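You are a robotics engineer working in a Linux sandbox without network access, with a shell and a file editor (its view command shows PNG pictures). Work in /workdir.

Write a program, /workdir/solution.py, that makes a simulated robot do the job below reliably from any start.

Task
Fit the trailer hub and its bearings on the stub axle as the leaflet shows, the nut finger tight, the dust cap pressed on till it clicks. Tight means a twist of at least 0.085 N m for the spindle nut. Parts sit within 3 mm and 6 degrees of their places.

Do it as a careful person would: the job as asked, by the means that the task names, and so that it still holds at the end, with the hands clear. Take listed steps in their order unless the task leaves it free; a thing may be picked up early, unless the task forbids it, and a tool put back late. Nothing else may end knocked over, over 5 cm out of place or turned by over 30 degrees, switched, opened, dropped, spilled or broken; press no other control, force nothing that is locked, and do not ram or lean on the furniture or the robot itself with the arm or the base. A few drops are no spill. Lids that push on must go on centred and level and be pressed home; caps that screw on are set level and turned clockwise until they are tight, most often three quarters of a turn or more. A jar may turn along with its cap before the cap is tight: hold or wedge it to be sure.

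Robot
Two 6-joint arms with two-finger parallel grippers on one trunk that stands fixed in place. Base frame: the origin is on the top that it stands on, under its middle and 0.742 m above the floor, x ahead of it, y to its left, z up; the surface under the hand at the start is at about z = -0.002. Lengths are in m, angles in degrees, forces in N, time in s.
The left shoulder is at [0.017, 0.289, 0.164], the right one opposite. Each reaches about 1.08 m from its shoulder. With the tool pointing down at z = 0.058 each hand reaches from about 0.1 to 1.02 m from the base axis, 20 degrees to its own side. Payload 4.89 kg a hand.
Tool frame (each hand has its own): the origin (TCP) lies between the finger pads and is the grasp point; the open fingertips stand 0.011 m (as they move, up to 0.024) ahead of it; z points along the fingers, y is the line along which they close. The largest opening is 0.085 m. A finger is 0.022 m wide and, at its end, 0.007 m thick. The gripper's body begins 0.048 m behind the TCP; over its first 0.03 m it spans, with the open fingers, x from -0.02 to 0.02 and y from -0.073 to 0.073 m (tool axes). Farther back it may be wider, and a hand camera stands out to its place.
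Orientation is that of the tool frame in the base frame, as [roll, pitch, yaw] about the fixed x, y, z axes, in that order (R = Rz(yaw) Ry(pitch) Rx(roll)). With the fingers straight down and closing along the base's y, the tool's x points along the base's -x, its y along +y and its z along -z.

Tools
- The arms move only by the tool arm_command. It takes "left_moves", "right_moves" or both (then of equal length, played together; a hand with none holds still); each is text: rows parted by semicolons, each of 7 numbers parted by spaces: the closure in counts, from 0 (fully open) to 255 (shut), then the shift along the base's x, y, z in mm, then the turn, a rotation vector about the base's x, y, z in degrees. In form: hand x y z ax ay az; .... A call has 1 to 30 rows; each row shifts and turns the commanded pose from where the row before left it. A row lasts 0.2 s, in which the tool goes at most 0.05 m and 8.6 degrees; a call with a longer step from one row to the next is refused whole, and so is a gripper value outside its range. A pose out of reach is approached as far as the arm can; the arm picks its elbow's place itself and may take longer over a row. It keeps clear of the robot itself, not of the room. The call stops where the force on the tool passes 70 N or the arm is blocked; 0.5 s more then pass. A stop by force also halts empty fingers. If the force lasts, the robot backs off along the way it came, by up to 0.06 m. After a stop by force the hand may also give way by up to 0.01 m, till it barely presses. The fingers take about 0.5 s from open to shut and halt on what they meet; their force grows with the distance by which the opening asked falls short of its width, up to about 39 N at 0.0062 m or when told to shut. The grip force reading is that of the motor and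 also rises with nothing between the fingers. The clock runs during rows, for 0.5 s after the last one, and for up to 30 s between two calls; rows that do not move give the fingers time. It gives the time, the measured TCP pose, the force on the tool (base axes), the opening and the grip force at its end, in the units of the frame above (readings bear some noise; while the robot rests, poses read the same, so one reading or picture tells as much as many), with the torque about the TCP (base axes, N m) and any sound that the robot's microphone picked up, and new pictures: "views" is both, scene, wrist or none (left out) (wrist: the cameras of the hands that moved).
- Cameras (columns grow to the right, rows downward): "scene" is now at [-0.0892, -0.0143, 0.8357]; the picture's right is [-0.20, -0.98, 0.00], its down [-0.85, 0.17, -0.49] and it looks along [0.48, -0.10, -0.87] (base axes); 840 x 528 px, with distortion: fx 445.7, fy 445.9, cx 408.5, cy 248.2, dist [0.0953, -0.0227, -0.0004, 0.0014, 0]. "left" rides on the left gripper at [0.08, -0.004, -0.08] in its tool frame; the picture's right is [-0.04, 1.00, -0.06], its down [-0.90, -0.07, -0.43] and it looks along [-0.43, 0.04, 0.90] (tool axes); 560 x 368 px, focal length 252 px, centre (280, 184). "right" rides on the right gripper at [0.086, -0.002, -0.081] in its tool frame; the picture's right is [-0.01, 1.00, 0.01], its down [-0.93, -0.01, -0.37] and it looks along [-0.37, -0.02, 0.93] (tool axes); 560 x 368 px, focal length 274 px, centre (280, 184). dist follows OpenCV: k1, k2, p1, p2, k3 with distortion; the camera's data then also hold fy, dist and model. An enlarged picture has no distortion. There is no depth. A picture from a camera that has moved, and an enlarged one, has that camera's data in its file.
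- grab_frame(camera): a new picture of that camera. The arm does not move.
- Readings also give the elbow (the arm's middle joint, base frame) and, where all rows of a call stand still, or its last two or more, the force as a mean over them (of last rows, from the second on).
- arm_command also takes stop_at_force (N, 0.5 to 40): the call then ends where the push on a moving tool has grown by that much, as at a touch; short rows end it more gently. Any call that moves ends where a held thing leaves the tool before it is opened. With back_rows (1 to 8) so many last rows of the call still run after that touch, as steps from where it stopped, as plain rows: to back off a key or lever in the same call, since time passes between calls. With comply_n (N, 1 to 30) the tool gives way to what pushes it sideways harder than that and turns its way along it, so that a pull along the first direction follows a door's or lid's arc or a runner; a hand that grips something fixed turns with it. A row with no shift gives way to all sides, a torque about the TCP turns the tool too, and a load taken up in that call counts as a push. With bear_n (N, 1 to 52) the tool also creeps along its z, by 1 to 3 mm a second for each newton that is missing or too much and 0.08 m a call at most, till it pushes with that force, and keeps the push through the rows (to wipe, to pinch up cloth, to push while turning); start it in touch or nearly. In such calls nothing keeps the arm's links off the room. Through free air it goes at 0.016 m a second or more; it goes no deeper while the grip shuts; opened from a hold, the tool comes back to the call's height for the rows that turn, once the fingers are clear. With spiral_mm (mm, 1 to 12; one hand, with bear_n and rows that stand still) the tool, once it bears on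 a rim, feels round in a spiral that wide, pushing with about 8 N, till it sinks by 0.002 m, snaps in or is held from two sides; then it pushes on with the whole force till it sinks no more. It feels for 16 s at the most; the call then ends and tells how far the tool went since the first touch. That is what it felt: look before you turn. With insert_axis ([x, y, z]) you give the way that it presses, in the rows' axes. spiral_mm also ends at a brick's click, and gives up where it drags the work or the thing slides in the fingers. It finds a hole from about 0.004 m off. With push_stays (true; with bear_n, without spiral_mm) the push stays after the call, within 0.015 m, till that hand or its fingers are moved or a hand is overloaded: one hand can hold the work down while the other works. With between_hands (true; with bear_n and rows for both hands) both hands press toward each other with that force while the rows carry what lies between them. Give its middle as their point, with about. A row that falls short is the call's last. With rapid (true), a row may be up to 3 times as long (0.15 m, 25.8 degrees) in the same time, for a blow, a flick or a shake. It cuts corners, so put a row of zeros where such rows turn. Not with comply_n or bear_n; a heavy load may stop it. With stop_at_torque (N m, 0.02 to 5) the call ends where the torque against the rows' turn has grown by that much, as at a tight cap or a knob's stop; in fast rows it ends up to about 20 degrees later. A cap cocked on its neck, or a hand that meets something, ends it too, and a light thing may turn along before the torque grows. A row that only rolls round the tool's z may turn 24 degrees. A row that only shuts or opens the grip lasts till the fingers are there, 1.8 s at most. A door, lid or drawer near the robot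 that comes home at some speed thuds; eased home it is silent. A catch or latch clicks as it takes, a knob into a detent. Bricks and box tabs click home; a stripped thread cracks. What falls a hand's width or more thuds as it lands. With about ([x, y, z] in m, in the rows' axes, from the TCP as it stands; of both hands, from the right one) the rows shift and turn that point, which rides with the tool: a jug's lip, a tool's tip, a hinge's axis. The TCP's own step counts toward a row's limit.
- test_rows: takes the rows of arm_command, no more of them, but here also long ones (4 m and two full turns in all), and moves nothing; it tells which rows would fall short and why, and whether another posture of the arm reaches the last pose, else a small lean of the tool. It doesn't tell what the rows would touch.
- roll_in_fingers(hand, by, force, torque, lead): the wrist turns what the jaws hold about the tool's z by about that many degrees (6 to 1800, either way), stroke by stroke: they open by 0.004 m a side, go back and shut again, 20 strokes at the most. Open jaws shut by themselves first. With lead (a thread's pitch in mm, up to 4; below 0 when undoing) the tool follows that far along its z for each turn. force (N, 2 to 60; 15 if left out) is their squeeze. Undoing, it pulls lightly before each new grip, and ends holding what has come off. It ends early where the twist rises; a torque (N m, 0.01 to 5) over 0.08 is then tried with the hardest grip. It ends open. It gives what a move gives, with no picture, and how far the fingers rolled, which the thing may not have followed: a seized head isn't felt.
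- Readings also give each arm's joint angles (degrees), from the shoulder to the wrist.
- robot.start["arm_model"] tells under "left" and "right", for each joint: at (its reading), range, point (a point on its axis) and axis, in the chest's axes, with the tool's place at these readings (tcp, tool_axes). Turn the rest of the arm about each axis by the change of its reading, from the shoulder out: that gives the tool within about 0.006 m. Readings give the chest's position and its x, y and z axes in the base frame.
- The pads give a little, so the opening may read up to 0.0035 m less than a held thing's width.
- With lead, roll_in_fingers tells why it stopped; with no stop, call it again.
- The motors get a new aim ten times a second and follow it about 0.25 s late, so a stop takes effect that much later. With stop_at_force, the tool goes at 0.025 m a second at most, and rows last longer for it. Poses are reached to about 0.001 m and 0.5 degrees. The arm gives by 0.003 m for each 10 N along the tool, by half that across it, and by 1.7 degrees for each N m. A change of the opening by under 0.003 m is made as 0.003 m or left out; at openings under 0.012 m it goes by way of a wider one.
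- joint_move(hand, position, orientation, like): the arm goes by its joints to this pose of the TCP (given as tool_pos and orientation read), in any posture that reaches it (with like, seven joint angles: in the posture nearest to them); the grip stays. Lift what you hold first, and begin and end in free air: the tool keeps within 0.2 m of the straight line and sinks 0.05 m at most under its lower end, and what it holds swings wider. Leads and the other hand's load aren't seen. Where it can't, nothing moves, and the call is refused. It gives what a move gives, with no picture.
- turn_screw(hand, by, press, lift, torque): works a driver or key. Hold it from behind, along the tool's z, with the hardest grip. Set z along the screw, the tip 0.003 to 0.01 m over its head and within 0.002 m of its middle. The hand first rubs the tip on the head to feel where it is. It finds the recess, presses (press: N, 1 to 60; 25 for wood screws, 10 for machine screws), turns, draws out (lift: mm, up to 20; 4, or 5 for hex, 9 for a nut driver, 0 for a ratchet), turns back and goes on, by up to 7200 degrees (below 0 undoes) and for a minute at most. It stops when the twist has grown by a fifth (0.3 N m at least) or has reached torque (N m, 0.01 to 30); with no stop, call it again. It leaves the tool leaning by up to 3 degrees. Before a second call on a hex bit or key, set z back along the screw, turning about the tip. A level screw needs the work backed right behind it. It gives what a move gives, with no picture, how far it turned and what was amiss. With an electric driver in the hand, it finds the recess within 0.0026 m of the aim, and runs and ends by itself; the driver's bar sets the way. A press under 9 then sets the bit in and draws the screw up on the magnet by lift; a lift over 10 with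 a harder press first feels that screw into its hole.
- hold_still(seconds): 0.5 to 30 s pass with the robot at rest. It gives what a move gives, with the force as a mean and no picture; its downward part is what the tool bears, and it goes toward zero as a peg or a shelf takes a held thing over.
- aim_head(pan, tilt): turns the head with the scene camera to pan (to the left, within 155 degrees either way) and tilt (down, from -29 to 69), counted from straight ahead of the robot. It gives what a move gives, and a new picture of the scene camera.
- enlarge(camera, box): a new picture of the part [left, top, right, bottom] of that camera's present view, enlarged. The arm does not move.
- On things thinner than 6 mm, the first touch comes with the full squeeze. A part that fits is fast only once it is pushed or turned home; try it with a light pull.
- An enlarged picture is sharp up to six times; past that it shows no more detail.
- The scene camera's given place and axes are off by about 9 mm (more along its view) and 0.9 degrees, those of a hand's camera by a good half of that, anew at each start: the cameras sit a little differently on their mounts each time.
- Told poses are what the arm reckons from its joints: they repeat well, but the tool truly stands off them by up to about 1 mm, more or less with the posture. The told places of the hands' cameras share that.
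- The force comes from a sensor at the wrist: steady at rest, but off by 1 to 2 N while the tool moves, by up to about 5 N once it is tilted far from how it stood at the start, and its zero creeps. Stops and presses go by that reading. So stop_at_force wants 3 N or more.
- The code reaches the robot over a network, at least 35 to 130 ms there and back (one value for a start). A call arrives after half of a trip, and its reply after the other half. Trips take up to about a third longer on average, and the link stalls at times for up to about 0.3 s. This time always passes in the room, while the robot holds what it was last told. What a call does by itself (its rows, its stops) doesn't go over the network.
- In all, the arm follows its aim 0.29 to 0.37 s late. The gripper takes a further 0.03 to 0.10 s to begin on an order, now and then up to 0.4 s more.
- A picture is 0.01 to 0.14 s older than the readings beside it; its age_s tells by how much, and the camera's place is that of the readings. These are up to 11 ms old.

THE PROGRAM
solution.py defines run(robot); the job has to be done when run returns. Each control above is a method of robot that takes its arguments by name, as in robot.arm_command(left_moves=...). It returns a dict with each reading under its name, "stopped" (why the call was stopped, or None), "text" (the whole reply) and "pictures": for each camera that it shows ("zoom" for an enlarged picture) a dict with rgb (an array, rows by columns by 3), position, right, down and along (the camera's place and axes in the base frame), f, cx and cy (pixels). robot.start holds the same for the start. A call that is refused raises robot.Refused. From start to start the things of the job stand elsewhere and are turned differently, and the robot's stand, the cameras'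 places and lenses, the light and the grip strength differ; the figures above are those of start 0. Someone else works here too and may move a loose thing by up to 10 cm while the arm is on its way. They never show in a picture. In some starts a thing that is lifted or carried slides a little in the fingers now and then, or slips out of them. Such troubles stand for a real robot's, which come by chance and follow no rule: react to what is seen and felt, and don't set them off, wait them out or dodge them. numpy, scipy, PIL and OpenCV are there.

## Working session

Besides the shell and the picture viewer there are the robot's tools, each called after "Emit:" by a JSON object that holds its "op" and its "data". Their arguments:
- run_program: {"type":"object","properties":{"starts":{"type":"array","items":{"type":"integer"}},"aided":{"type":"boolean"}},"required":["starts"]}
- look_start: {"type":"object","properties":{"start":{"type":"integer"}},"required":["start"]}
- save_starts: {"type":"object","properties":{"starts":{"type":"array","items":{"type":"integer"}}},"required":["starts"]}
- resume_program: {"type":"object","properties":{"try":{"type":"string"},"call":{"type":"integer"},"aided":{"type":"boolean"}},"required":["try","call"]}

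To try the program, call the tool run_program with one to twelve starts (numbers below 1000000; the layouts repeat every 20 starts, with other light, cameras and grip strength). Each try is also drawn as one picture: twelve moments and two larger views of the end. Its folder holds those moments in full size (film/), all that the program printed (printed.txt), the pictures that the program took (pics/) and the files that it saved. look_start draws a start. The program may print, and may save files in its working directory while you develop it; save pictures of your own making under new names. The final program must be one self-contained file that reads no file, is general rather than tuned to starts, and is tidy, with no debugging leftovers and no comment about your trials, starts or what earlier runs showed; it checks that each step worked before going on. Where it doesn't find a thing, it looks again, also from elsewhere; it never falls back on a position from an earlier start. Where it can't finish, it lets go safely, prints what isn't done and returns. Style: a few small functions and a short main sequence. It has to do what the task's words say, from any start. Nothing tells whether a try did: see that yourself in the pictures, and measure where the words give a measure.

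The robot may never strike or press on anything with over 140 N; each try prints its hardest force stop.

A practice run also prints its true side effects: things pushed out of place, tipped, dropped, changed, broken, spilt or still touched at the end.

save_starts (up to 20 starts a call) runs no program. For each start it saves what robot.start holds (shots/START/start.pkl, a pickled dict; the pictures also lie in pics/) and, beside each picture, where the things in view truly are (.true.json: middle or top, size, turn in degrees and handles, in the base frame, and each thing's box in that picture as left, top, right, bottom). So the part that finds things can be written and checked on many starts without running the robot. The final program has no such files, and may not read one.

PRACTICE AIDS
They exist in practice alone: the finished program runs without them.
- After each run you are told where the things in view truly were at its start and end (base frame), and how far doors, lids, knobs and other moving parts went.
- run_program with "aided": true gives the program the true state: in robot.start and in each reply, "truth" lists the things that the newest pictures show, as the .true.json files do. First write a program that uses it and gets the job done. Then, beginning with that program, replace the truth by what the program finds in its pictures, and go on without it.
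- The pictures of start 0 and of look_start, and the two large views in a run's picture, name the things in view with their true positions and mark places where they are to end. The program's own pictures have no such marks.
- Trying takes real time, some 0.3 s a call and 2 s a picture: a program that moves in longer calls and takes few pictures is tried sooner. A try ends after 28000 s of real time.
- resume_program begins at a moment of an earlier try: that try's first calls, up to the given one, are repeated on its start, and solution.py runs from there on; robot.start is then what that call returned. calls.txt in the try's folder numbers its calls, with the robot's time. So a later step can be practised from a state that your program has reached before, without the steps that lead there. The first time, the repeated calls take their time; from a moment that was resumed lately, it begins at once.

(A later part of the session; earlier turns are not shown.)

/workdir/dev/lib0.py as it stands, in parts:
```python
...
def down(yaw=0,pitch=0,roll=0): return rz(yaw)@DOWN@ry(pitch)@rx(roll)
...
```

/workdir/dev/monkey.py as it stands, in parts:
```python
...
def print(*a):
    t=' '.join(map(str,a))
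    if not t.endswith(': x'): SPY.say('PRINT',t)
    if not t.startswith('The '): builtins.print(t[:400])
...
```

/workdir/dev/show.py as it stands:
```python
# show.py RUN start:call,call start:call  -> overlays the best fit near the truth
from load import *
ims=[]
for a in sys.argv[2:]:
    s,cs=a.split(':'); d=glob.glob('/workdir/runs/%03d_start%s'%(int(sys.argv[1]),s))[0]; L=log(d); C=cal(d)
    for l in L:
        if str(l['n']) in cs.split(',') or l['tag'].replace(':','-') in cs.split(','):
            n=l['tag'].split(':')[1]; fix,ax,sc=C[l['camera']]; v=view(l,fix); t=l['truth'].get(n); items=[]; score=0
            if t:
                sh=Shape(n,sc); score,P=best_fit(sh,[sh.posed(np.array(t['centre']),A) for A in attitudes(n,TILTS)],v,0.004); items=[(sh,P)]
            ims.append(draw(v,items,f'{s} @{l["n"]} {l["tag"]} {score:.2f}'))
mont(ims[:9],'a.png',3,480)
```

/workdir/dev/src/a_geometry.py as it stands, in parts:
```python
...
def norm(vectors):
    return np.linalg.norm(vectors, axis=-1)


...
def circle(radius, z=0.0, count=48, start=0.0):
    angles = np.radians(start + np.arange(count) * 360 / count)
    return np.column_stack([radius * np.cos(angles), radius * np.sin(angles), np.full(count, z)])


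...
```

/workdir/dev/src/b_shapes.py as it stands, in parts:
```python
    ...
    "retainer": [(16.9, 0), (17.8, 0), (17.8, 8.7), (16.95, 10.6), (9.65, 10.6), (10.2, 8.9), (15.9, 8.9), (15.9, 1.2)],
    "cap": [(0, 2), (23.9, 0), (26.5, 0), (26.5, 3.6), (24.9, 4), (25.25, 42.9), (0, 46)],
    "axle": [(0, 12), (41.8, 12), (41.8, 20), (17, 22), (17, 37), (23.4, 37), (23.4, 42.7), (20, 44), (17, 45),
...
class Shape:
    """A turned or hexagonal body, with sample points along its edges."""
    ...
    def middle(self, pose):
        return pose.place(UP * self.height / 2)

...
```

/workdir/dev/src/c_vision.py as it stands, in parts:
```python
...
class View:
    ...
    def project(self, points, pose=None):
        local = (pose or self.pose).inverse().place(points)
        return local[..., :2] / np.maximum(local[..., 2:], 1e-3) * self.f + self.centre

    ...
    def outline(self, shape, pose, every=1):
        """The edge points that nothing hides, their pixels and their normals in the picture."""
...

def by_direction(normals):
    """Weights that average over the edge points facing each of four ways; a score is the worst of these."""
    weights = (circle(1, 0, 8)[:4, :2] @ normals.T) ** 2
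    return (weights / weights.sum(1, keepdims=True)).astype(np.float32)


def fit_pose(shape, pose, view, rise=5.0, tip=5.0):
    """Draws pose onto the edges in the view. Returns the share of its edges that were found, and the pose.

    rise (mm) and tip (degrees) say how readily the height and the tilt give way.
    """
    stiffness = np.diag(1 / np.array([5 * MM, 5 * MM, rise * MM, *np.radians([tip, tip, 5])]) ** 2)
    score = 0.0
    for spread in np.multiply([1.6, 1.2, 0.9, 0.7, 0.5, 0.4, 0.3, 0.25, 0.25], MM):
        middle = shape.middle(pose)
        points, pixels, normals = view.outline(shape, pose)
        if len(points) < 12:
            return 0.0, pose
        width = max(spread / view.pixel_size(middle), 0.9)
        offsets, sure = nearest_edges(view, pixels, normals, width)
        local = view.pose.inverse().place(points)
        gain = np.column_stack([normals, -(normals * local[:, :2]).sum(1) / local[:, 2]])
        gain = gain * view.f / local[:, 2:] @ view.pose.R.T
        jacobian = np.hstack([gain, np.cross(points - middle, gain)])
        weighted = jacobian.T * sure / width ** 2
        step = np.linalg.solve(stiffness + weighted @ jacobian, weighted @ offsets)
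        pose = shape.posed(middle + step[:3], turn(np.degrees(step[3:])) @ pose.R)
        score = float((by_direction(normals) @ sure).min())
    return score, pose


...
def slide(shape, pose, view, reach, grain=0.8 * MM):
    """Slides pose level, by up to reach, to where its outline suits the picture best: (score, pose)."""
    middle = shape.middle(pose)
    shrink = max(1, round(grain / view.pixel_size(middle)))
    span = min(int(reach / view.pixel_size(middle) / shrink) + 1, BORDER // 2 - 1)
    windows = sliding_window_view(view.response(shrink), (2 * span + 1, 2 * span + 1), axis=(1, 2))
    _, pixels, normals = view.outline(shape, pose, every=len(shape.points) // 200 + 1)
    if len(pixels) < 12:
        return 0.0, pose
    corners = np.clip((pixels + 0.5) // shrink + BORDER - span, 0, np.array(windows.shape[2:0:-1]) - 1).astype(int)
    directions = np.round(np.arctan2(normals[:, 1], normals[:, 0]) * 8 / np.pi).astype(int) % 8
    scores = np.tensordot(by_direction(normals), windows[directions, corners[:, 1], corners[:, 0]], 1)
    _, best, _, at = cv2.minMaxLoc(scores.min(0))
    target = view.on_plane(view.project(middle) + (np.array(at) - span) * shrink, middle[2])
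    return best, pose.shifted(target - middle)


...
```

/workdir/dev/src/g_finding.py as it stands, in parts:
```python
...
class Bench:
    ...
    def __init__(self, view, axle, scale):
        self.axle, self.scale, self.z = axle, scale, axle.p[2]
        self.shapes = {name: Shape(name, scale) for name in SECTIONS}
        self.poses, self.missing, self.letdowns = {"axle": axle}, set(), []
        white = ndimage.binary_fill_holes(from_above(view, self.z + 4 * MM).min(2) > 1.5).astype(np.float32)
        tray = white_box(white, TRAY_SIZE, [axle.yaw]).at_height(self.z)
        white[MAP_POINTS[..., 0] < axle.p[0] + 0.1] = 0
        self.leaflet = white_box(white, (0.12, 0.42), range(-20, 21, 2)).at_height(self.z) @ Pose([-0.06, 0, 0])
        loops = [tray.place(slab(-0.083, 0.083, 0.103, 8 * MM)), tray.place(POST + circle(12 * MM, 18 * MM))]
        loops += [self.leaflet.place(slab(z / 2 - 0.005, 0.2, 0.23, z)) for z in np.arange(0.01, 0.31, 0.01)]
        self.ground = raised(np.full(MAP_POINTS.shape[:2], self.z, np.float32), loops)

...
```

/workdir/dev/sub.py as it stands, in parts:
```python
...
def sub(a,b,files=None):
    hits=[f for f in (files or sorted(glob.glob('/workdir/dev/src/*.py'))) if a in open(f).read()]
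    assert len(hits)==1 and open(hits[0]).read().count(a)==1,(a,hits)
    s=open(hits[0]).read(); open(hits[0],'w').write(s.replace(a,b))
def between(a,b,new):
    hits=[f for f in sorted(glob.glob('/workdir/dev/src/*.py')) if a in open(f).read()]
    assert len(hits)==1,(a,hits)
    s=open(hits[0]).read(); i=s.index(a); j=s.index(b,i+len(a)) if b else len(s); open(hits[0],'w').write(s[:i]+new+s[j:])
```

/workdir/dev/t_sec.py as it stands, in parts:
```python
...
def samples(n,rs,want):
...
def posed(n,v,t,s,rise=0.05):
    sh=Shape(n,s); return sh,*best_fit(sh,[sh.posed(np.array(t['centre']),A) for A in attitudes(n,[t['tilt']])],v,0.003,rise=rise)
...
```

```bash
cd /workdir/runs/031_start39;  awk '/> fit:nut/{p=1} /^488 /{p=0} p' trace.txt | grep -v "enlarge\|test_rows" | cut -c1-250 | head -70; cd ../030_start39; grep -B8 '^381 ' trace.txt | cut -c1-250; cd ../../dev; python3 show.py 31 32:666 33:604,772 35:705 37:505 36:652
```

```text
# > fit:nut
# > pick:nut
# > inspect:nut
402 865.0 (0.9) arm_command l n3 g144 [0.0, 0.0, 0.0, 0.0, 0.0, 0.0]  -> [0.3737, -0.0497, 0.21] [179.8, 0.2, 136.4] [0.0, 0.8, 0.3] [-0.13, -0.01, -0.01] 0.0371  
403 869.7 (2.8) arm_command l n20 g144 [140.8, -108.4, -130.4, 0.0, 0.0, 7.2]  -> [0.515, -0.1583, 0.0802] [180.0, 0.1, 143.5] [-0.3, -0.3, 0.7] [0.03, -0.04, 0.01] 0.0371  
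# fit inspect:nut washer 0.27 [148.0 -112.5 -114.8] t1.1/180
# fit inspect:nut nut 0.61 [-0.4 0.5 -1.1] t0.0/0 y0.3
# fit inspect:nut retainer 0.33 [13.4 66.3 -7.7] t0.0/0
406 872.4 (1.2) arm_command l n6 g144 [-1.1, 0.2, 2.5, 0.0, 0.0, 1.4]  -> [0.514, -0.1584, 0.0822] [-180.0, 0.1, 145.0] [0.0, -0.1, 0.7] [0.0, -0.02, -0.01] 0.0371  
407 878.8 (4.2) arm_command l n29 g144 [0.0, 0.0, -60.0, 0.0, 0.0, 0.0] {'stop_at_force': 4} -> [0.5141, -0.1578, 0.0213] [-180.0, 0.1, 145.0] [0.6, 0.7, -0.4] [-0.09, 0.04, 0.0] 0.0371  
408 880.3 (1.4) arm_command l n3 g255 [0.0, 0.0, 0.0, 0.0, 0.0, 0.0]  -> [0.5141, -0.1578, 0.0215] [-180.0, 0.1, 145.0] [0.1, 0.9, 0.9] [-0.12, -0.01, -0.01] 0.0296  
# < pick cpu0.8 held [0.6 0.0 25.9][-0.0 0.1] w30.6
410 883.9 (3.8) arm_command l n14 g255 [-42.8, 33.0, 100.6, 28.5, 35.6, -6.8]  -> [0.4709, -0.1244, 0.1222] [179.7, -45.5, 137.7] [0.9, 0.6, 0.7] [-0.2, -0.03, 0.08] 0.0296  
411 885.6 (1.3) arm_command l n3 g0 [0.0, 0.0, 0.0, 0.0, 0.0, 0.0]  -> [0.4709, -0.1244, 0.1222] [179.7, -45.5, 137.7] [0.4, 0.6, 0.9] [-0.18, -0.06, 0.05] 0.0853  ['heard: thud']
412 886.9 (0.9) arm_command l n7 g0 [0.0, 0.0, 127.3, 0.0, 0.0, 0.0]  -> [0.47, -0.1237, 0.1962] [179.7, -45.3, 137.7] [0.8, -0.1, 1.6] [-0.18, -0.06, 0.05] 0.0853  ['left hand out of reach, approached as far as the arm can: row 3 (row 3: joint 3 at 
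# PRINT The nut: the arm does not reach there
# > free_hand:nut
414 889.4 (1.5) arm_command l n9 g0 [7.2, -6.7, 9.7, -30.7, -33.3, 0.0]  -> [0.4772, -0.1301, 0.2053] [-179.9, 0.1, 137.6] [0.4, -0.5, -0.2] [0.04, 0.02, -0.02] 0.0853  
# > pick:nut
# > search:nut
# > head_views:
415 891.5 (1.4) arm_command l n7 g0 [-24.6, 32.4, 134.1, 0.0, 0.0, 0.0]  -> [0.4529, -0.0979, 0.3394] [-179.9, 0.1, 137.6] [0.7, 0.4, -0.4] [-0.08, 0.09, -0.01] 0.0853  
416 898.4 (4.0) arm_command l n30 g0 [-37.0, 961.2, 0.0, 0.0, 0.0, 106.4]  -> [0.4155, 0.863, 0.3391] [-179.7, 0.0, -116.1] [0.3, -0.5, -0.1] [0.05, 0.01, -0.01] 0.0853  
417 904.7 (4.3) arm_command l n28 g0 [-727.2, -108.6, 0.0, 0.0, 0.0, 88.7]  -> [-0.311, 0.7539, 0.3397] [-179.9, 0.1, -27.4] [0.2, 0.7, 0.6] [-0.11, 0.03, 0.0] 0.0853  
# > survey:
# < survey cpu8.7 ret 0.50 [2.3 -0.9 -3.6] t0.0/0 | cap 0.46 [0.8 1.4 -1.8] t0.0/0
427 920.6 (8.1) arm_command l n30 g0 [830.5, -312.2, 82.5, 0.0, 0.0, -133.8]  -> [0.5192, 0.4416, 0.4233] [179.9, -0.1, -160.8] [-0.1, 0.5, 0.0] [-0.08, -0.03, 0.0] 0.0853  
428 923.9 (1.9) arm_command l n13 g0 [-128.9, -322.4, 27.5, 0.0, 0.0, -44.6]  -> [0.3903, 0.1197, 0.4516] [-179.9, -0.2, 154.4] [0.5, 0.3, 0.7] [-0.06, 0.05, 0.0] 0.0853  
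429 925.4 (0.8) arm_command l n4 g0 [-0.3, 0.4, -1.6, 0.0, -0.2, -0.1]  -> [0.3904, 0.1197, 0.4495] [179.9, 0.3, 154.4] [-0.2, 0.8, 0.9] [-0.16, -0.05, -0.01] 0.0853  
439 927.3 (0.9) arm_command l n4 g0 [0.0, 0.0, 0.0, 0.0, 0.0, 0.0]  -> [0.3904, 0.1197, 0.4495] [179.9, 0.3, 154.4] [-0.4, 0.3, 0.8] [-0.07, -0.08, -0.01] 0.0853  
440 934.0 (4.3) arm_command l n30 g0 [-354.9, 785.9, -82.5, 0.0, 0.0, 133.8]  -> [0.035, 0.9063, 0.3654] [-180.0, 0.0, -72.2] [-0.4, 0.1, 0.3] [-0.02, -0.06, 0.0] 0.0853  
441 937.3 (2.0) arm_command l n13 g0 [-346.7, -151.3, -27.5, 0.0, 0.0, 44.6]  -> [-0.3115, 0.7548, 0.3379] [-179.7, 0.1, -27.5] [1.2, -0.5, 0.0] [0.05, 0.14, -0.01] 0.0853  
442 938.8 (0.9) arm_command l n4 g0 [-0.1, -0.1, 2.1, -0.3, 0.0, 0.2]  -> [-0.3114, 0.7549, 0.3398] [179.6, 0.3, -27.1] [0.5, -0.2, 0.0] [0.03, 0.05, -0.01] 0.0853  
# > survey:
# < survey cpu10.5 cap 0.54 [2.2 0.2 -2.8] t0.0/0 | ret 0.50 [2.4 -1.8 -3.9] t0.0/0 | nut 0.50 [-169.4 -74.0 -94.5] t88.1/46 y-18.7
# > inspect:nut
444 950.5 (1.3) arm_command l n3 g144 [0.0, 0.0, 0.0, 0.0, 0.0, 0.0]  -> [-0.3114, 0.7549, 0.3397] [179.6, 0.3, -27.1] [0.0, -0.3, -0.1] [0.02, -0.02, -0.02] 0.0377  
445 957.2 (3.9) arm_command l n30 g144 [453.5, 200.7, -90.0, 0.0, 0.0, -42.2]  -> [0.1427, 0.955, 0.2497] [179.6, 0.2, -69.4] [-0.1, -0.1, 0.2] [-0.02, -0.04, -0.01] 0.0377  
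446 963.9 (3.7) arm_command l n30 g144 [485.0, -374.1, 0.0, 0.0, 0.0, -48.7]  -> [0.6267, 0.5811, 0.2498] [179.6, -0.1, -117.8] [0.0, -0.1, 0.1] [-0.02, 0.0, -0.01] 0.0377  
447 970.6 (3.8) arm_command l n30 g144 [-153.5, -646.2, 0.0, 0.0, 0.0, -48.7]  -> [0.4738, -0.0651, 0.2496] [179.6, 0.2, -166.6] [0.3, 0.3, 0.2] [-0.06, 0.01, -0.02] 0.0377  
448 974.9 (2.2) arm_command l n18 g144 [-181.8, -124.1, -156.5, 0.0, 0.0, -14.6]  -> [0.2923, -0.1892, 0.0931] [179.5, 0.1, 178.9] [0.5, 0.7, -0.1] [-0.12, 0.06, 0.0] 0.0377  
# fit inspect:nut washer 0.07 [-86.4 -141.0 -96.8] t11.1/180
# fit inspect:nut nut 0.40 [-168.3 -73.7 -98.4] t84.4/46 y23.5
# fit inspect:nut retainer 0.34 [-216.5 33.2 28.0] t97.7/0
451 980.1 (2.8) arm_command l n19 g144 [-20.7, 7.3, -7.7, 7.8, -20.5, -91.1]  -> [0.2704, -0.1821, 0.0858] [163.0, 4.2, 85.9] [-0.1, -0.1, 0.2] [0.04, -0.02, -0.01] 0.0377  
452 986.6 (4.1) arm_command l n29 g144 [16.8, -5.4, -57.3, 0.0, 0.0, 0.0] {'stop_at_force': 4} -> [0.2883, -0.1876, 0.0273] [163.0, 4.2, 85.9] [1.1, 0.0, 0.8] [0.0, 0.17, -0.01] 0.0377  
453 988.3 (1.2) arm_command l n3 g255 [0.0, 0.0, 0.0, 0.0, 0.0, 0.0]  -> [0.2819, -0.1878, 0.026] [163.4, 4.1, 85.8] [-17.1, -0.8, -0.6] [0.07, -0.02, 0.1] 0.0095  
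# TROUBLE pick:nut the fingers did not close on it ([0.461, -0.115, 0.11], 46)
# PRINT The nut: the fingers did not close on it
# > free_hand:nut
454 990.6 (1.5) arm_command l n3 g194 [0.0, 0.0, 0.0, 0.0, 0.0, 0.0]  -> [0.282, -0.1876, 0.026] [162.9, 4.2, 85.9] [0.2, 0.2, 0.3] [-0.03, 0.03, 0.0] 0.0207  
456 995.0 (2.6) arm_command l n18 g194 [-11.2, 3.6, 161.5, 5.2, 16.3, 0.0]  -> [0.2771, -0.1839, 0.1891] [179.9, 0.1, 86.5] [0.1, 0.0, 0.6] [-0.02, 0.0, -0.04] 0.0207  
457 996.4 (0.9) arm_command l n4 g194 [-0.6, 0.4, 0.9, 0.1, 0.1, -0.6]  -> [0.277, -0.184, 0.1901] [179.9, 0.1, 86.0] [0.2, 0.3, -0.2] [-0.04, 0.03, -0.02] 0.0207  
# > pick:nut
# > search:nut
# > head_views:
458 998.5 (1.2) arm_command l n7 g194 [0.0, 0.0, 150.0, 0.0, 0.0, 0.0]  -> [0.2764, -0.1834, 0.3402] [179.9, 0.1, 86.0] [0.3, 0.1, -0.2] [-0.03, 0.02, -0.02] 0.0207  
459 1005.3 (3.9) arm_command l n30 g194 [246.3, 935.4, 0.0, 0.0, 0.0, 125.5]  -> [0.5228, 0.7521, 0.3402] [179.8, -0.1, -148.6] [0.0, -1.0, 0.4] [0.12, -0.01, 0.0] 0.0207  
460 1012.0 (4.3) arm_command l n30 g194 [-834.4, 2.8, 0.0, 0.0, 0.0, 121.3]  -> [-0.312, 0.7544, 0.34] [179.8, -0.1, -27.8] [-0.1, 0.1, 0.6] [-0.01, -0.05, -0.01] 0.0207  
461 1013.1 (0.7) arm_command l n2 g194 [0.0, 0.0, 0.0, 0.0, 0.0, 0.0]  -> [-0.3118, 0.7547, 0.3399] [179.7, -0.1, -27.8] [-0.1, 0.5, 0.3] [-0.07, -0.05, 0.0] 0.0207  
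# > survey:
# < survey cpu12.5 ret 0.50 [2.4 -0.9 -3.6] t0.0/0 | nut 0.48 [-500.2 -222.4 -102.6] t87.0/46 y-9.3 | cap 0.45 [1.0 1.4 -1.8] t0.0/0
# > inspect:nut
482 1028.2 (0.9) arm_command l n3 g144 [0.0, 0.0, 0.0, 0.0, 0.0, 0.0]  -> [-0.3118, 0.7547, 0.3399] [179.7, -0.1, -27.3] [-0.1, 0.5, 0.3] [-0.07, -0.02, -0.01] 0.0367  
483 1035.0 (3.8) arm_command l n30 g144 [373.5, 219.5, -90.0, 0.0, 0.0, -68.9]  -> [0.0628, 0.9738, 0.2499] [179.6, -0.1, -96.2] [-0.6, -0.2, 1.0] [0.02, -0.1, 0.0] 0.0367  
484 1041.7 (4.0) arm_command l n30 g144 [508.0, -207.8, 0.0, 0.0, 0.0, -79.5]  -> [0.5704, 0.7651, 0.2499] [179.8, -0.2, -175.7] [0.6, 0.0, 0.2] [-0.02, 0.06, -0.03] 0.0367  
485 1048.3 (3.9) arm_command l n30 g144 [121.8, -594.4, 0.0, 0.0, 0.0, -79.5]  -> [0.6922, 0.1716, 0.2501] [179.9, 0.1, 104.6] [0.8, -0.2, 0.4] [0.02, 0.1, -0.01] 0.0367  
486 1055.0 (4.0) arm_command l n30 g144 [-465.9, -474.2, 0.0, 0.0, 0.0, -79.5]  -> [0.2263, -0.303, 0.2499] [179.9, 0.1, 25.1] [0.5, 0.1, 0.3] [-0.03, 0.07, -0.01] 0.0367  
487 1059.1 (2.6) arm_command l n20 g144 [-265.1, -35.2, -164.6, 0.0, 0.0, -29.2]  -> [-0.0387, -0.3386, 0.1116] [-179.9, -0.1, -4.2] [0.1, -0.6, 1.5] [0.06, 0.0, 0.0] 0.0367  ['left hand out of reach, approached as far as the arm can: row 17 (row 17:
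# TROUBLE inspect:nut the arm does not reach there ([0.461, -0.115, 0.11], 46)
376  (0.9) enlarge  {'camera': 'scene', 'box': [208, 115, 388, 228]} ->   
# > survey:
# < survey cpu12.2 cap 0.62 [0.7 1.3 -1.5] t0.0/0 | nut 0.59 [0.1 0.7 -0.9] t0.0/0 y-1.0 | was 0.58 [538.7 766.4 13.0] t89.9/0 | ret 0.46 [1.6 -0.2 -3.2] t0.0/0
# > inspect:washer
377  (7.1) test_rows l n11 g0 [1072.1, -248.9, -318.6, 21.5, 22.3, -30.4]  ->   ['every row is in reach']
378 816.9 (1.0) arm_command l n3 g116 [0.0, 0.0, 0.0, 0.0, 0.0, 0.0]  -> [-0.3108, 0.7546, 0.3398] [-179.6, 0.1, -27.3] [0.3, 0.4, 0.1] [-0.05, 0.03, 0.01] 0.0459  
379 823.6 (4.5) arm_command l n30 g116 [406.6, 244.6, -90.0, 0.0, 0.0, -12.5]  -> [0.0954, 0.9991, 0.2496] [-179.6, 0.2, -39.8] [0.0, -0.2, -0.3] [0.01, -0.01, 0.0] 0.0459  
380 830.3 (4.0) arm_command l n30 g116 [563.5, -272.0, 0.0, 0.0, 0.0, -14.4]  -> [0.6585, 0.7269, 0.2499] [-179.7, 0.1, -54.2] [-0.2, 0.2, 0.8] [-0.05, -0.06, -0.01] 0.0459  
381 834.2 (3.4) arm_command l n19 g116 [99.2, -216.8, -160.0, 0.0, 0.0, -4.8]  -> [0.7586, 0.5103, 0.2118] [-179.8, -0.3, -59.0] [-0.5, 0.1, 6.2] [-0.05, 0.18, -0.01] 0.0445 stopped in row 15 (left hand): the force on the tool passed its limit at 93 
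```

View /workdir/dev/a.png

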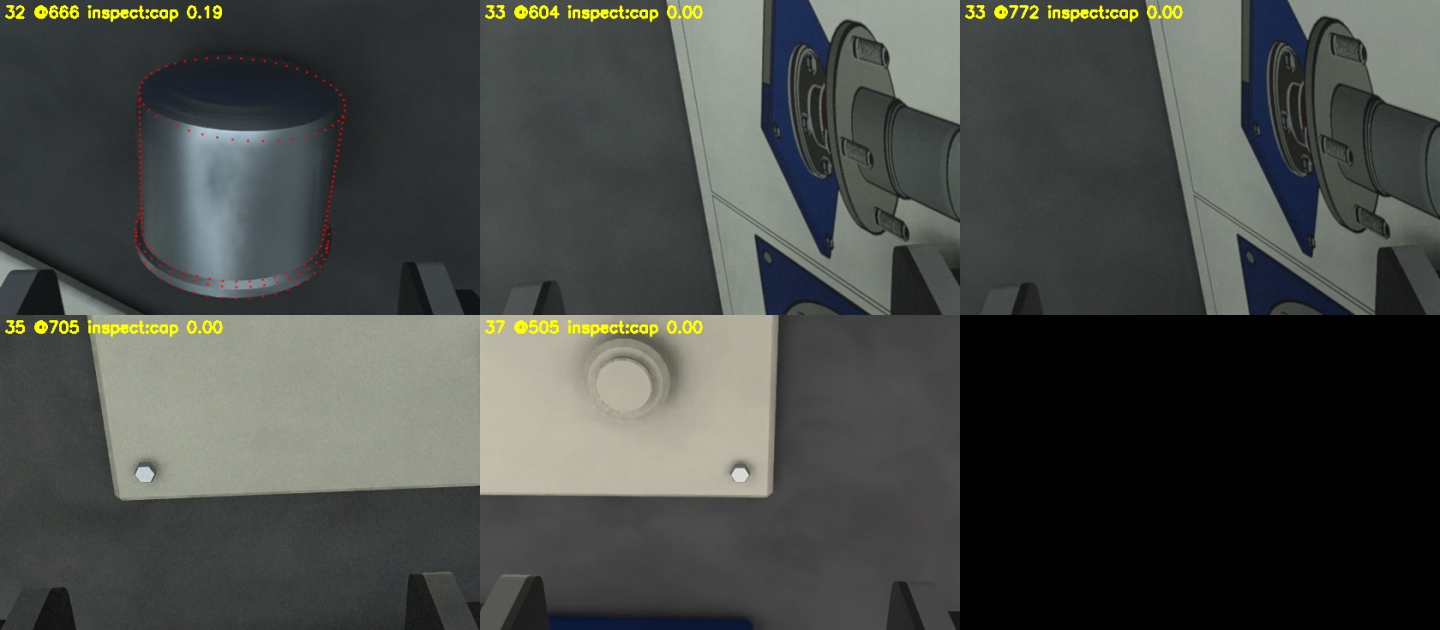

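```bash
cd /workdir/dev; cat t_sec.py; echo ----; cat t_sv.py; echo ----; cat t_conf.py; grep -h "survey cpu" ../runs/031_start3[2357]/trace.txt | grep -E "cpu[0-9.]+ cap [^|]*$" | cut -c1-90
```

```text
from load import *
def samples(n,rs,want):
    out=[]
    for d in runs(*rs):
        L=log(d); C=cal(d); seen=set()
        for l in L:
            if l['tag']!='inspect:'+n: continue
            t=l['truth'].get(n); fix,ax,s=C[l['camera']]
            if not t or not want(t['tilt']) or tuple(np.round(t['centre'],2)) in seen: continue
            v=view(l,fix)
            if abs(v.project(np.array(t['centre']))/v.size-.5).max()>.2 or t['centre'][2]>0.06: continue
            seen.add(tuple(np.round(t['centre'],2))); out.append((v,t,s,f'{d[-2:]}@{l["n"]}'))
    return out
def posed(n,v,t,s,rise=0.05):
    sh=Shape(n,s); return sh,*best_fit(sh,[sh.posed(np.array(t['centre']),A) for A in attitudes(n,[t['tilt']])],v,0.003,rise=rise)
if __name__=='__main__':
    SECTIONS['retainer']=[(16.7,0),(17.9,0),(17.85,9.2),(16.95,10.9),(9.65,10.9),(9.65,9.7),(15.9,9.7),(15.9,2)]
    SECTIONS['cap']=[(0,43),(24.3,42),(24.3,0),(27,0),(27,1.9),(25.8,1.9),(25.8,5.7),(24.6,43.5),(0,46)]
    ims=[]
    for n,want in (('retainer',lambda t:t>150),('cap',lambda t:t>50)):
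        for v,t,s,nm in samples(n,[30],want)[:1]+samples(n,[30],lambda t:t<1)[:1]:
            sh,sc,P=posed(n,v,t,s); im=cv2.resize(v.rgb[:,:,::-1],None,fx=2,fy=2,interpolation=cv2.INTER_CUBIC); im=np.uint8(255*(im/255)**.6)
            for u in v.outline(sh,P)[1]: cv2.circle(im,tuple(np.round((u*2+.5)*16).astype(int)),12,(0,0,255),-1,cv2.LINE_AA,4)
            ims.append(im[60:680,250:870]); print(nm,sc,(sh.middle(P)-t['centre'])/MM,np.array(t['size'])/s)
    cv2.imwrite('a.png',np.vstack([np.hstack(ims[:2])[80:-80],np.hstack(ims[2:])]))
----
# python3 t_sv.py first|later RUN... : surveys again offline
from load import *
import multiprocessing as mp
cv2.setNumThreads(1)
def one(d):
    if not os.path.exists(d+'/cal.pkl'): return ''
    L=log(d); C=cal(d); fix,ax,s=C['scene']; st=d.split('start')[1]; out=[]
    S=[l for l in L if l['tag'].startswith('search:') and l['camera']=='scene']; seen=set(); V0=None
    for k in range(0,len(S)-8,9):
        G=S[k:k+9]; n=G[0]['tag'][7:]; T={}; [T.update(l['truth']) for l in G]
        key=(n,tuple(np.round(T[n]['centre'],2)) if n in T else None)
        if key in seen: continue
        seen.add(key); V=[view(l,fix) for l in G]
        if V0 is None:
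            V0=V
            if sys.argv[1]=='later': continue
        elif sys.argv[1]=='first': break
        else:
            for v,e in zip(V,V0): v.earlier=e
        B=Bench(view([l for l in L if l['tag']=='calibrate:'][-1],fix),ax,s); names=list(STEPS); i=names.index(n)
        for m in names[:i]: B.poses[m]=ax.shifted(UP*step_of(B.shapes[m]).seat)
        ALL=[]; f=B.sightings
        def g(name,*a):
            for r in f(name,*a): ALL.append((name,*r)); yield r
        B.sightings=g
        t=time.process_time(); R=B.survey(names[i:],V); t=time.process_time()-t
        ok=lambda m,P: m in T and norm(B.shapes[m].middle(P)-T[m]['centre'])<0.012
        bad=[m[:3] for m in names[i:] if m in T and not(m in R and ok(m,R[m][1]))]
        false=max([sc for m,sc,P in ALL if m==n and not any(norm(B.shapes[m].middle(P)-T[o]['centre'])<0.022 for o in T)],default=0)
        out.append(f"{st}@{G[0]['n']} {n[:3]} "+(f"{R[n][0]:.2f} t{R[n][1].tilt:.0f}" if n in R else '-')+(f"/{T[n]['tilt']}" if n in T else ' gone')+f" f{false:.2f} {t:.0f}s"+(' BAD '+','.join(bad) if bad else '')+';')
    return ' '.join(out)
with mp.Pool(2) as p: print(' '.join(x for x in p.map(one,runs(*map(int,sys.argv[2:])),1) if x))
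----
from load import *
import collections
R=collections.defaultdict(list)
for d in runs(*map(int,sys.argv[2:])):
    L=log(d); C=cal(d); fix,ax,s=C['scene']; st=d.split('start')[1]
    B=Bench(view([l for l in L if l['tag']=='calibrate:'][-1],fix),ax,s); rel=B.relief()
    for l in L:
        if not l['tag'].startswith('inspect'): continue
        n=l['tag'][8:]; v=view(l,C[l['camera']][0]); t=l['truth'].get(n)
        if not t or abs(v.project(np.array(t['centre']))/v.size-.5).max()>.2 or t['centre'][2]>0.05: continue
        for m in (SH.values() if sys.argv[1]=='all' else [n]):
            sc,P=B.recognise(m,v,v.project(np.array(t['centre']))+5,0.015,rel); sh=B.shapes[m]
            pts=P.place(sh.points); gap=(pts[:,2]-height_at(rel,pts)).min()/MM
            if m==n and (abs(P.tilt-t['tilt'])>2.5 or n in SYMMETRY and abs(wrap(P.yaw-t['yaw']-30*(n=='nut'),SYMMETRY[n]))>2.5): print(st,l['n'],n,'%.2f'%sc,'t%.1f/%d'%(P.tilt,t['tilt']),'y%.0f'%wrap(P.yaw-t['yaw']-30*(n=='nut'),SYMMETRY.get(n,1)))
            R[n,m].append(sc)
for n in SH.values(): print(n[:5].ljust(6),'min %.2f med %.2f'%(min(R[n,n]),np.median(R[n,n])),'| this model on others: ',' '.join('%s %.2f'%(m[:3],max(R[m,n])) for m in SH.values() if m!=n and R[m,n]))
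# < survey cpu5.6 cap 0.44 [1.0 -0.6 -1.2] t91.8/91
# < survey cpu5.8 cap 0.46 [-229.8 113.9 10.7] t88.1/91
# < survey cpu5.5 cap 0.43 [-234.9 108.4 10.8] t72.6/91
# < survey cpu5.8 cap 0.28 [-235.0 108.4 10.8] t72.6/91
# < survey cpu4.2 cap 0.47 [-111.0 308.7 64.7] t101.9/91
# < survey cpu8.5 cap 0.44 [-436.2 169.4 0.7] t102.5/91
# < survey cpu9.0 cap 0.46 [-210.4 214.6 10.7] t87.5/91
# < survey cpu9.0 cap 0.42 [-529.2 517.5 2.7] t86.6/91
# < survey cpu8.6 cap 0.37 [-121.4 106.1 6.7] t88.0/91
# < survey cpu4.0 cap 0.46 [-100.1 308.9 14.7] t101.9/91
# < survey cpu9.2 cap 0.38 [-121.5 106.1 6.7] t88.2/91
# < survey cpu4.5 cap 0.35 [-191.3 321.3 16.7] t91.1/91
# < survey cpu4.2 cap 0.44 [-118.6 -54.8 8.7] t101.1/91
# < survey cpu6.0 cap 0.54 [595.1 -305.9 8.2] t92.7/91
# < survey cpu6.0 cap 0.51 [594.5 -263.0 8.1] t88.1/91
# < survey cpu6.1 cap 0.47 [591.8 -49.2 8.2] t82.0/91
# < survey cpu6.0 cap 0.47 [-7.2 -0.3 2.3] t101.3/91
# < survey cpu6.1 cap 0.41 [14.4 2.8 4.2] t76.6/91
# < survey cpu6.3 cap 0.45 [14.5 9.9 2.5] t104.0/91
# < survey cpu6.4 cap 0.42 [-1.3 -3.0 2.0] t100.9/91
# < survey cpu6.2 cap 0.54 [499.1 -84.9 11.2] t92.7/0
# < survey cpu6.1 cap 0.53 [498.3 -167.6 13.2] t96.3/0
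# < survey cpu5.3 cap 0.53 [187.4 -280.2 10.5] t87.8/0
# < survey cpu5.4 cap 0.52 [1.1 2.2 -1.9] t0.0/0
# < survey cpu5.6 cap 0.56 [217.7 -32.2 11.2] t91.4/0
# < survey cpu5.7 cap 0.55 [320.6 -21.3 11.2] t91.5/0
# < survey cpu5.9 cap 0.49 [-0.3 0.9 -1.4] t0.0/0
# < survey cpu5.6 cap 0.38 [193.9 167.5 19.0] t73.3/0
# < survey cpu4.1 cap 0.44 [230.6 -27.7 13.3] t97.9/0
# < survey cpu8.5 cap 0.44 [-67.5 262.3 3.2] t86.1/0
# < survey cpu8.0 cap 0.41 [18.1 -79.3 5.3] t103.4/0
# < survey cpu8.0 cap 0.40 [-5.9 -1.3 0.7] t170.5/0
# < survey cpu3.9 cap 0.35 [310.8 83.7 75.2] t93.1/0
# < survey cpu4.2 cap 0.46 [248.1 -191.3 11.2] t87.8/0
# < survey cpu8.1 cap 0.39 [-5.7 -1.3 0.7] t170.7/0
# < survey cpu3.9 cap 0.44 [232.7 82.3 75.2] t97.1/0
# < survey cpu8.1 cap 0.44 [-0.8 -0.1 -5.2] t178.5/0
```

```bash
cd /workdir/dev; cat > t2.py <<'E'
from t_sec import *
n='cap'
side=samples(n,[29,30,31],lambda t:60<t<120); down=samples(n,[29,30,31],lambda t:t>150); up=samples(n,[27,28],lambda t:t<1)[::2]
print(len(side),len(down),len(up),[np.round(np.array(t['size'])/s/MM,1).tolist() for v,t,s,_ in up[:4]])
if __name__=='__main__':
    ims=[]
    for v,t,s,nm in side[:3]+down[:1]+up[:2]:
        sh,sc,P=posed(n,v,t,s,rise=3); im=np.uint8(255*(v.rgb[:,:,::-1]/255)**.6); im=cv2.resize(im,None,fx=1.6,fy=1.6,interpolation=cv2.INTER_CUBIC)
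        for u in v.outline(sh,P)[1]: cv2.circle(im,tuple(np.round((u*1.6+.3)*16).astype(int)),12,(0,0,255),-1,cv2.LINE_AA,4)
        c=v.project(sh.middle(P))*1.6
        ims.append(cv2.getRectSubPix(im,(500,500),tuple(map(float,c)))); print(nm,round(sc,2),(sh.middle(P)-t['centre'])/MM)
    cv2.imwrite('a.png',np.vstack([np.hstack(ims[:3]),np.hstack(ims[3:])]))
E
python3 t2.py
```

```text
5 4 11 [[52.9, 52.9, 46.4], [52.4, 52.4, 46.1], [52.9, 52.9, 45.8], [52.8, 52.8, 46.4]]
39@576 0.29 [-1.2396  1.9966 -4.0811]
32@666 0.2 [ 2.3075 -0.8807  1.8666]
33@669 0.27 [ 1.5049 -0.658   1.8596]
36@582 0.61 [-1.5345 -0.4294  3.1847]
t2@350 0.44 [ 0.9749 -1.292  -1.1495]
10@300 0.54 [-1.5802 -1.2479 -1.465 ]
```

View /workdir/dev/a.png

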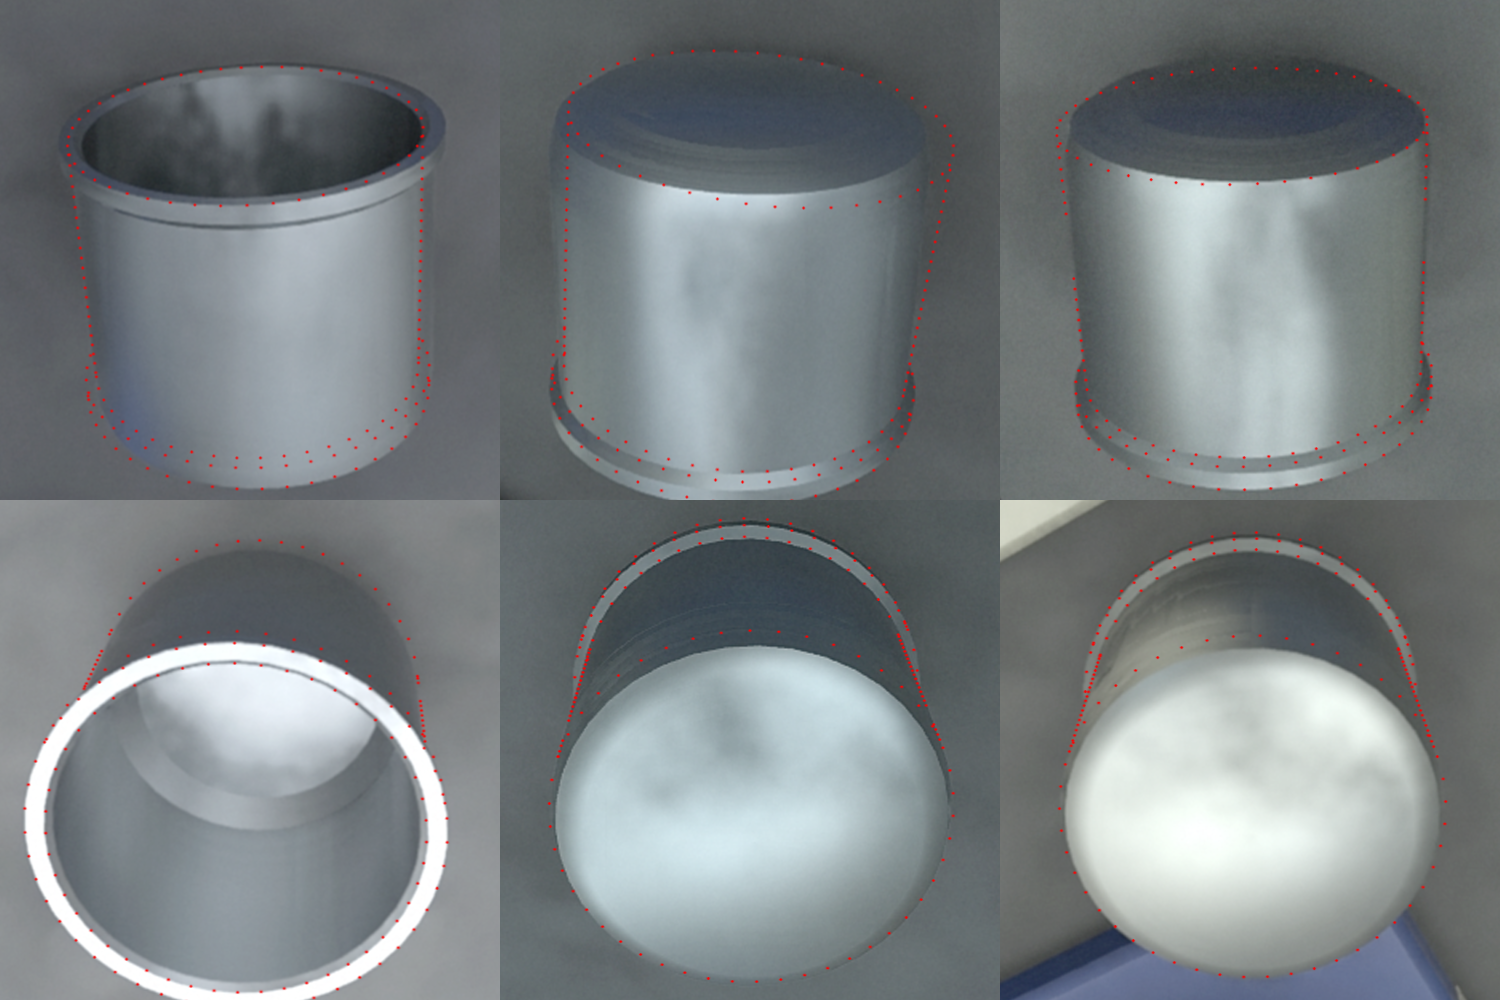

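```bash
cd /workdir/dev; cat > t3.py <<'E'
from t2 import *
def sec(x): return [(0,x[8]),(x[7],x[8]),(x[0],0),(x[1],0),(x[1],x[2]),(x[3],x[4]),(x[5],x[6]),(0,46)]
S=side+down+up; W=np.array([1/len(side)]*len(side)+[.5/len(down)]*len(down)+[1/len(up)]*len(up))
def start(x):
    SECTIONS['cap']=sec(x); return [posed(n,v,t,s,rise=1)[2] for v,t,s,_ in S]
def ev(x,P):
    SECTIONS['cap']=sec(x); R=[fit_pose(Shape(n,s),p,v,tip=5 if 5<t['tilt']<175 else 0.001) for (v,t,s,_),p in zip(S,P)]
    return np.array([r[0] for r in R]),[r[1] for r in R]
for x in ([23.7,26.4,3,24.8,3,24.6,44,23,2.5],[23.7,26.4,3,24.4,3,24.4,45,23,2.5]):
    x=np.array(x,float); P=start(x); sc,P=ev(x,P); print(np.round(sc,2))
    for h in (0.8,0.4,0.4,0.2,0.2):
        P=start(x); sc,P=ev(x,P)
        for i in range(len(x)):
            for d in (h,-h):
                y=x.copy(); y[i]+=d*(0.5 if i in(0,1,3,5,7) else 1)
                if y[6]>45.9 or i==1: continue
                s2,P2=ev(y,P)
                if s2@W>sc@W: x,sc,P=y,s2,P2; break
    print(np.round(x,2),np.round(sc,2),sc@W)
    E=np.array([(Shape(n,s).middle(p)-t['centre'])/MM for (v,t,s,_),p in zip(S,P)]); print(np.round(norm(E[:,:2]),1),np.round(E[:,2],1))
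E
time python3 t3.py
```

```text
5 4 11 [[52.9, 52.9, 46.4], [52.4, 52.4, 46.1], [52.9, 52.9, 45.8], [52.8, 52.8, 46.4]]
[0.33 0.26 0.38 0.34 0.19 0.52 0.39 0.43 0.41 0.35 0.5  0.33 0.32 0.41 0.33 0.35 0.34 0.3  0.36 0.35]
[24.2 26.4  2.4 25.2  3.8 24.2 42.8 23.6  1.7] [0.39 0.35 0.45 0.45 0.32 0.66 0.62 0.65 0.67 0.52 0.6  0.53 0.46 0.49 0.52 0.55 0.54 0.53 0.53 0.53] 1.2440654836119698
[2.  1.7 2.3 1.5 0.7 1.7 1.2 1.2 1.8 1.7 2.1 1.1 0.4 1.1 1.7 0.6 1.4 1.1 1.3 0.7] [2.2 2.9 2.7 2.7 1.7 3.2 3.3 2.9 2.4 1.6 0.3 2.2 2.3 2.5 2.  2.3 2.  1.5 2.2 1.4]
[0.29 0.27 0.22 0.2  0.15 0.5  0.37 0.42 0.41 0.28 0.35 0.32 0.28 0.3  0.32 0.29 0.29 0.3  0.34 0.31]
[24.1 26.4  3.  25.3  4.8 24.2 43.  23.6  1.5] [0.37 0.32 0.4  0.42 0.28 0.69 0.62 0.64 0.62 0.52 0.6  0.52 0.46 0.5  0.52 0.56 0.54 0.52 0.55 0.51] 1.2078362700733118
[1.9 1.4 2.1 1.2 0.4 1.8 1.4 1.3 1.9 1.7 2.1 1.1 0.4 1.1 1.7 0.7 1.5 1.  1.4 0.7] [1.7 2.9 2.9 2.8 1.9 3.2 3.4 2.9 2.5 1.3 0.2 1.7 2.3 2.4 1.9 2.2 1.8 1.5 2.  1.2]
real	0m34.337s
user	0m34.144s
sys	0m0.203s
```

```bash
cd /workdir/dev; sed -i 's/^for x in .*/for x in ([24.5,26.8,2.45,25.55,3.85,24.55,43.4,23.9,1.7],[24.5,27,2.45,25.75,3.85,24.7,43.7,23.9,1.7]):/; s/for h in (0.8,0.4,0.4,0.2,0.2)/for h in (0.4,0.2,0.2,0.1)/' t3.py; python3 t3.py; cat sub.py
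```

```text
5 4 11 [[52.9, 52.9, 46.4], [52.4, 52.4, 46.1], [52.9, 52.9, 45.8], [52.8, 52.8, 46.4]]
[0.39 0.13 0.43 0.46 0.29 0.66 0.59 0.63 0.58 0.56 0.62 0.54 0.44 0.47 0.52 0.52 0.5  0.51 0.52 0.52]
[24.5  26.8   2.55 25.45  4.25 24.45 43.4  23.8   1.6 ] [0.39 0.37 0.44 0.44 0.33 0.63 0.58 0.6  0.67 0.54 0.61 0.56 0.45 0.52 0.53 0.59 0.55 0.55 0.55 0.55] 1.2477275528499663
[1.3 0.5 1.2 0.1 0.7 0.7 0.1 0.2 0.8 1.5 1.4 0.7 1.  0.3 1.6 0.3 0.6 1.6 0.5 0.2] [ 0.2  1.   0.8  0.9 -0.1  1.5  1.4  1.3  0.7 -0.5 -1.6  0.1  0.4  0.5 -0.   0.3 -0.1 -0.4  0.1 -0.5]
[0.38 0.36 0.44 0.42 0.32 0.66 0.53 0.56 0.61 0.53 0.59 0.54 0.47 0.52 0.52 0.57 0.53 0.51 0.51 0.54]
[24.7  27.    2.55 25.75  4.25 24.7  43.7  24.    1.6 ] [0.41 0.35 0.42 0.43 0.32 0.66 0.58 0.61 0.66 0.54 0.6  0.54 0.46 0.52 0.53 0.58 0.53 0.54 0.52 0.54] 1.2371908020069213
[0.8 0.7 0.9 0.8 1.5 0.3 0.5 0.6 0.5 1.7 0.8 1.  1.8 0.7 1.8 1.  0.1 2.3 0.7 0.9] [-1.1 -0.3 -0.6 -0.4 -1.3  0.5  0.4  0.3 -0.3 -2.1 -3.3 -1.5 -1.3 -1.  -1.6 -1.2 -1.8 -2.2 -1.3 -2.1]
import glob
def sub(a,b,files=None):
    hits=[f for f in (files or sorted(glob.glob('/workdir/dev/src/*.py'))) if a in open(f).read()]
    assert len(hits)==1 and open(hits[0]).read().count(a)==1,(a,hits)
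    s=open(hits[0]).read(); open(hits[0],'w').write(s.replace(a,b))
def between(a,b,new):
    hits=[f for f in sorted(glob.glob('/workdir/dev/src/*.py')) if a in open(f).read()]
    assert len(hits)==1,(a,hits)
    s=open(hits[0]).read(); i=s.index(a); j=s.index(b,i+len(a)) if b else len(s); open(hits[0],'w').write(s[:i]+new+s[j:])
```

```bash
cd /workdir/dev; cp -r src old/src4; cat > e.py <<'E'
from sub import *
sub('''[(0, 2), (23.9, 0), (26.5, 0), (26.5, 3.6), (24.9, 4), (25.25, 42.9), (0, 46)]''','''[(0, 1.6), (23.8, 1.6), (24.5, 0), (26.85, 0), (26.85, 2.55), (25.5, 4.25), (24.5, 43.45), (0, 46)]''')
sub('circle(12 * MM, 18 * MM)','circle(12 * MM, 28 * MM)')
E
python3 e.py; python3 t_conf.py own 28 31 | cut -c1-60; python3 t_sv.py later 31
```

```text
32 476 nut 0.51 t0.0/180 y0
32 666 cap 0.17 t10.5/91 y0
33 352 washer 0.71 t0.0/180 y0
33 669 cap 0.17 t23.3/91 y-0
33 712 cap 0.32 t83.6/91 y-0
33 734 cap 0.23 t101.8/91 y0
36 364 washer 0.72 t0.0/180 y-0
36 422 nut 0.57 t90.1/90 y22
37 547 cap 0.33 t176.9/0 y-0
37 852 cap 0.34 t176.9/0 y0
39 378 washer 0.68 t0.0/180 y0
40 395 washer 0.68 t0.0/180 y0
cap    min 0.14 med 0.52 | this model on others:  
large  min 0.19 med 0.75 | this model on others:  
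retai  min 0.40 med 0.63 | this model on others:  
small  min 0.54 med 0.78 | this model on others:  
nut    min 0.30 med 0.60 | this model on others:  
washe  min 0.56 med 0.70 | this model on others:  
hub    min 0.38 med 0.50 | this model on others:  
```

```bash
cd /workdir/dev; cat > e.py <<'E'
from sub import *
between('def by_direction(normals):','def fit_pose','''def share_found(found, pixels, normals):
    """How much of an outline is found, judged by its worst pair of opposite sides."""
    outward = normals * np.sign(((pixels - pixels.mean(0)) * normals).sum(1, keepdims=True))
    weights = np.maximum(circle(1, count=8)[:, :2] @ outward.T, 1e-3).astype(np.float32) ** 2
    sides = np.tensordot(weights / weights.sum(1, keepdims=True), found, 1)
    return np.sqrt((sides[:4] * sides[4:]).min(0))


''')
sub('score = float((by_direction(normals) @ sure).min())','score = float(share_found(sure, pixels, normals))')
sub('''    scores = np.tensordot(by_direction(normals), windows[directions, corners[:, 1], corners[:, 0]], 1)
    _, best, _, at = cv2.minMaxLoc(scores.min(0))
''','''    _, best, _, at = cv2.minMaxLoc(share_found(windows[directions, corners[:, 1], corners[:, 0]], pixels, normals))
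''')
E
python3 e.py; python3 t_conf.py own 28 31 | cut -c1-60; python3 t_sv.py later 31
```

```text
32 476 nut 0.51 t0.0/180 y0
32 666 cap 0.19 t87.1/91 y0
33 352 washer 0.71 t0.0/180 y0
33 669 cap 0.21 t80.5/91 y-0
33 691 cap 0.08 t0.0/91 y-0
33 712 cap 0.33 t83.6/91 y-0
33 734 cap 0.22 t101.5/91 y0
36 364 washer 0.72 t0.0/180 y-0
36 422 nut 0.56 t90.1/90 y22
39 378 washer 0.68 t0.0/180 y0
40 395 washer 0.68 t0.0/180 y0
cap    min 0.08 med 0.50 | this model on others:  
large  min 0.43 med 0.75 | this model on others:  
retai  min 0.40 med 0.63 | this model on others:  
small  min 0.54 med 0.78 | this model on others:  
nut    min 0.19 med 0.60 | this model on others:  
washe  min 0.54 med 0.70 | this model on others:  
hub    min 0.38 med 0.50 | this model on others:  
```

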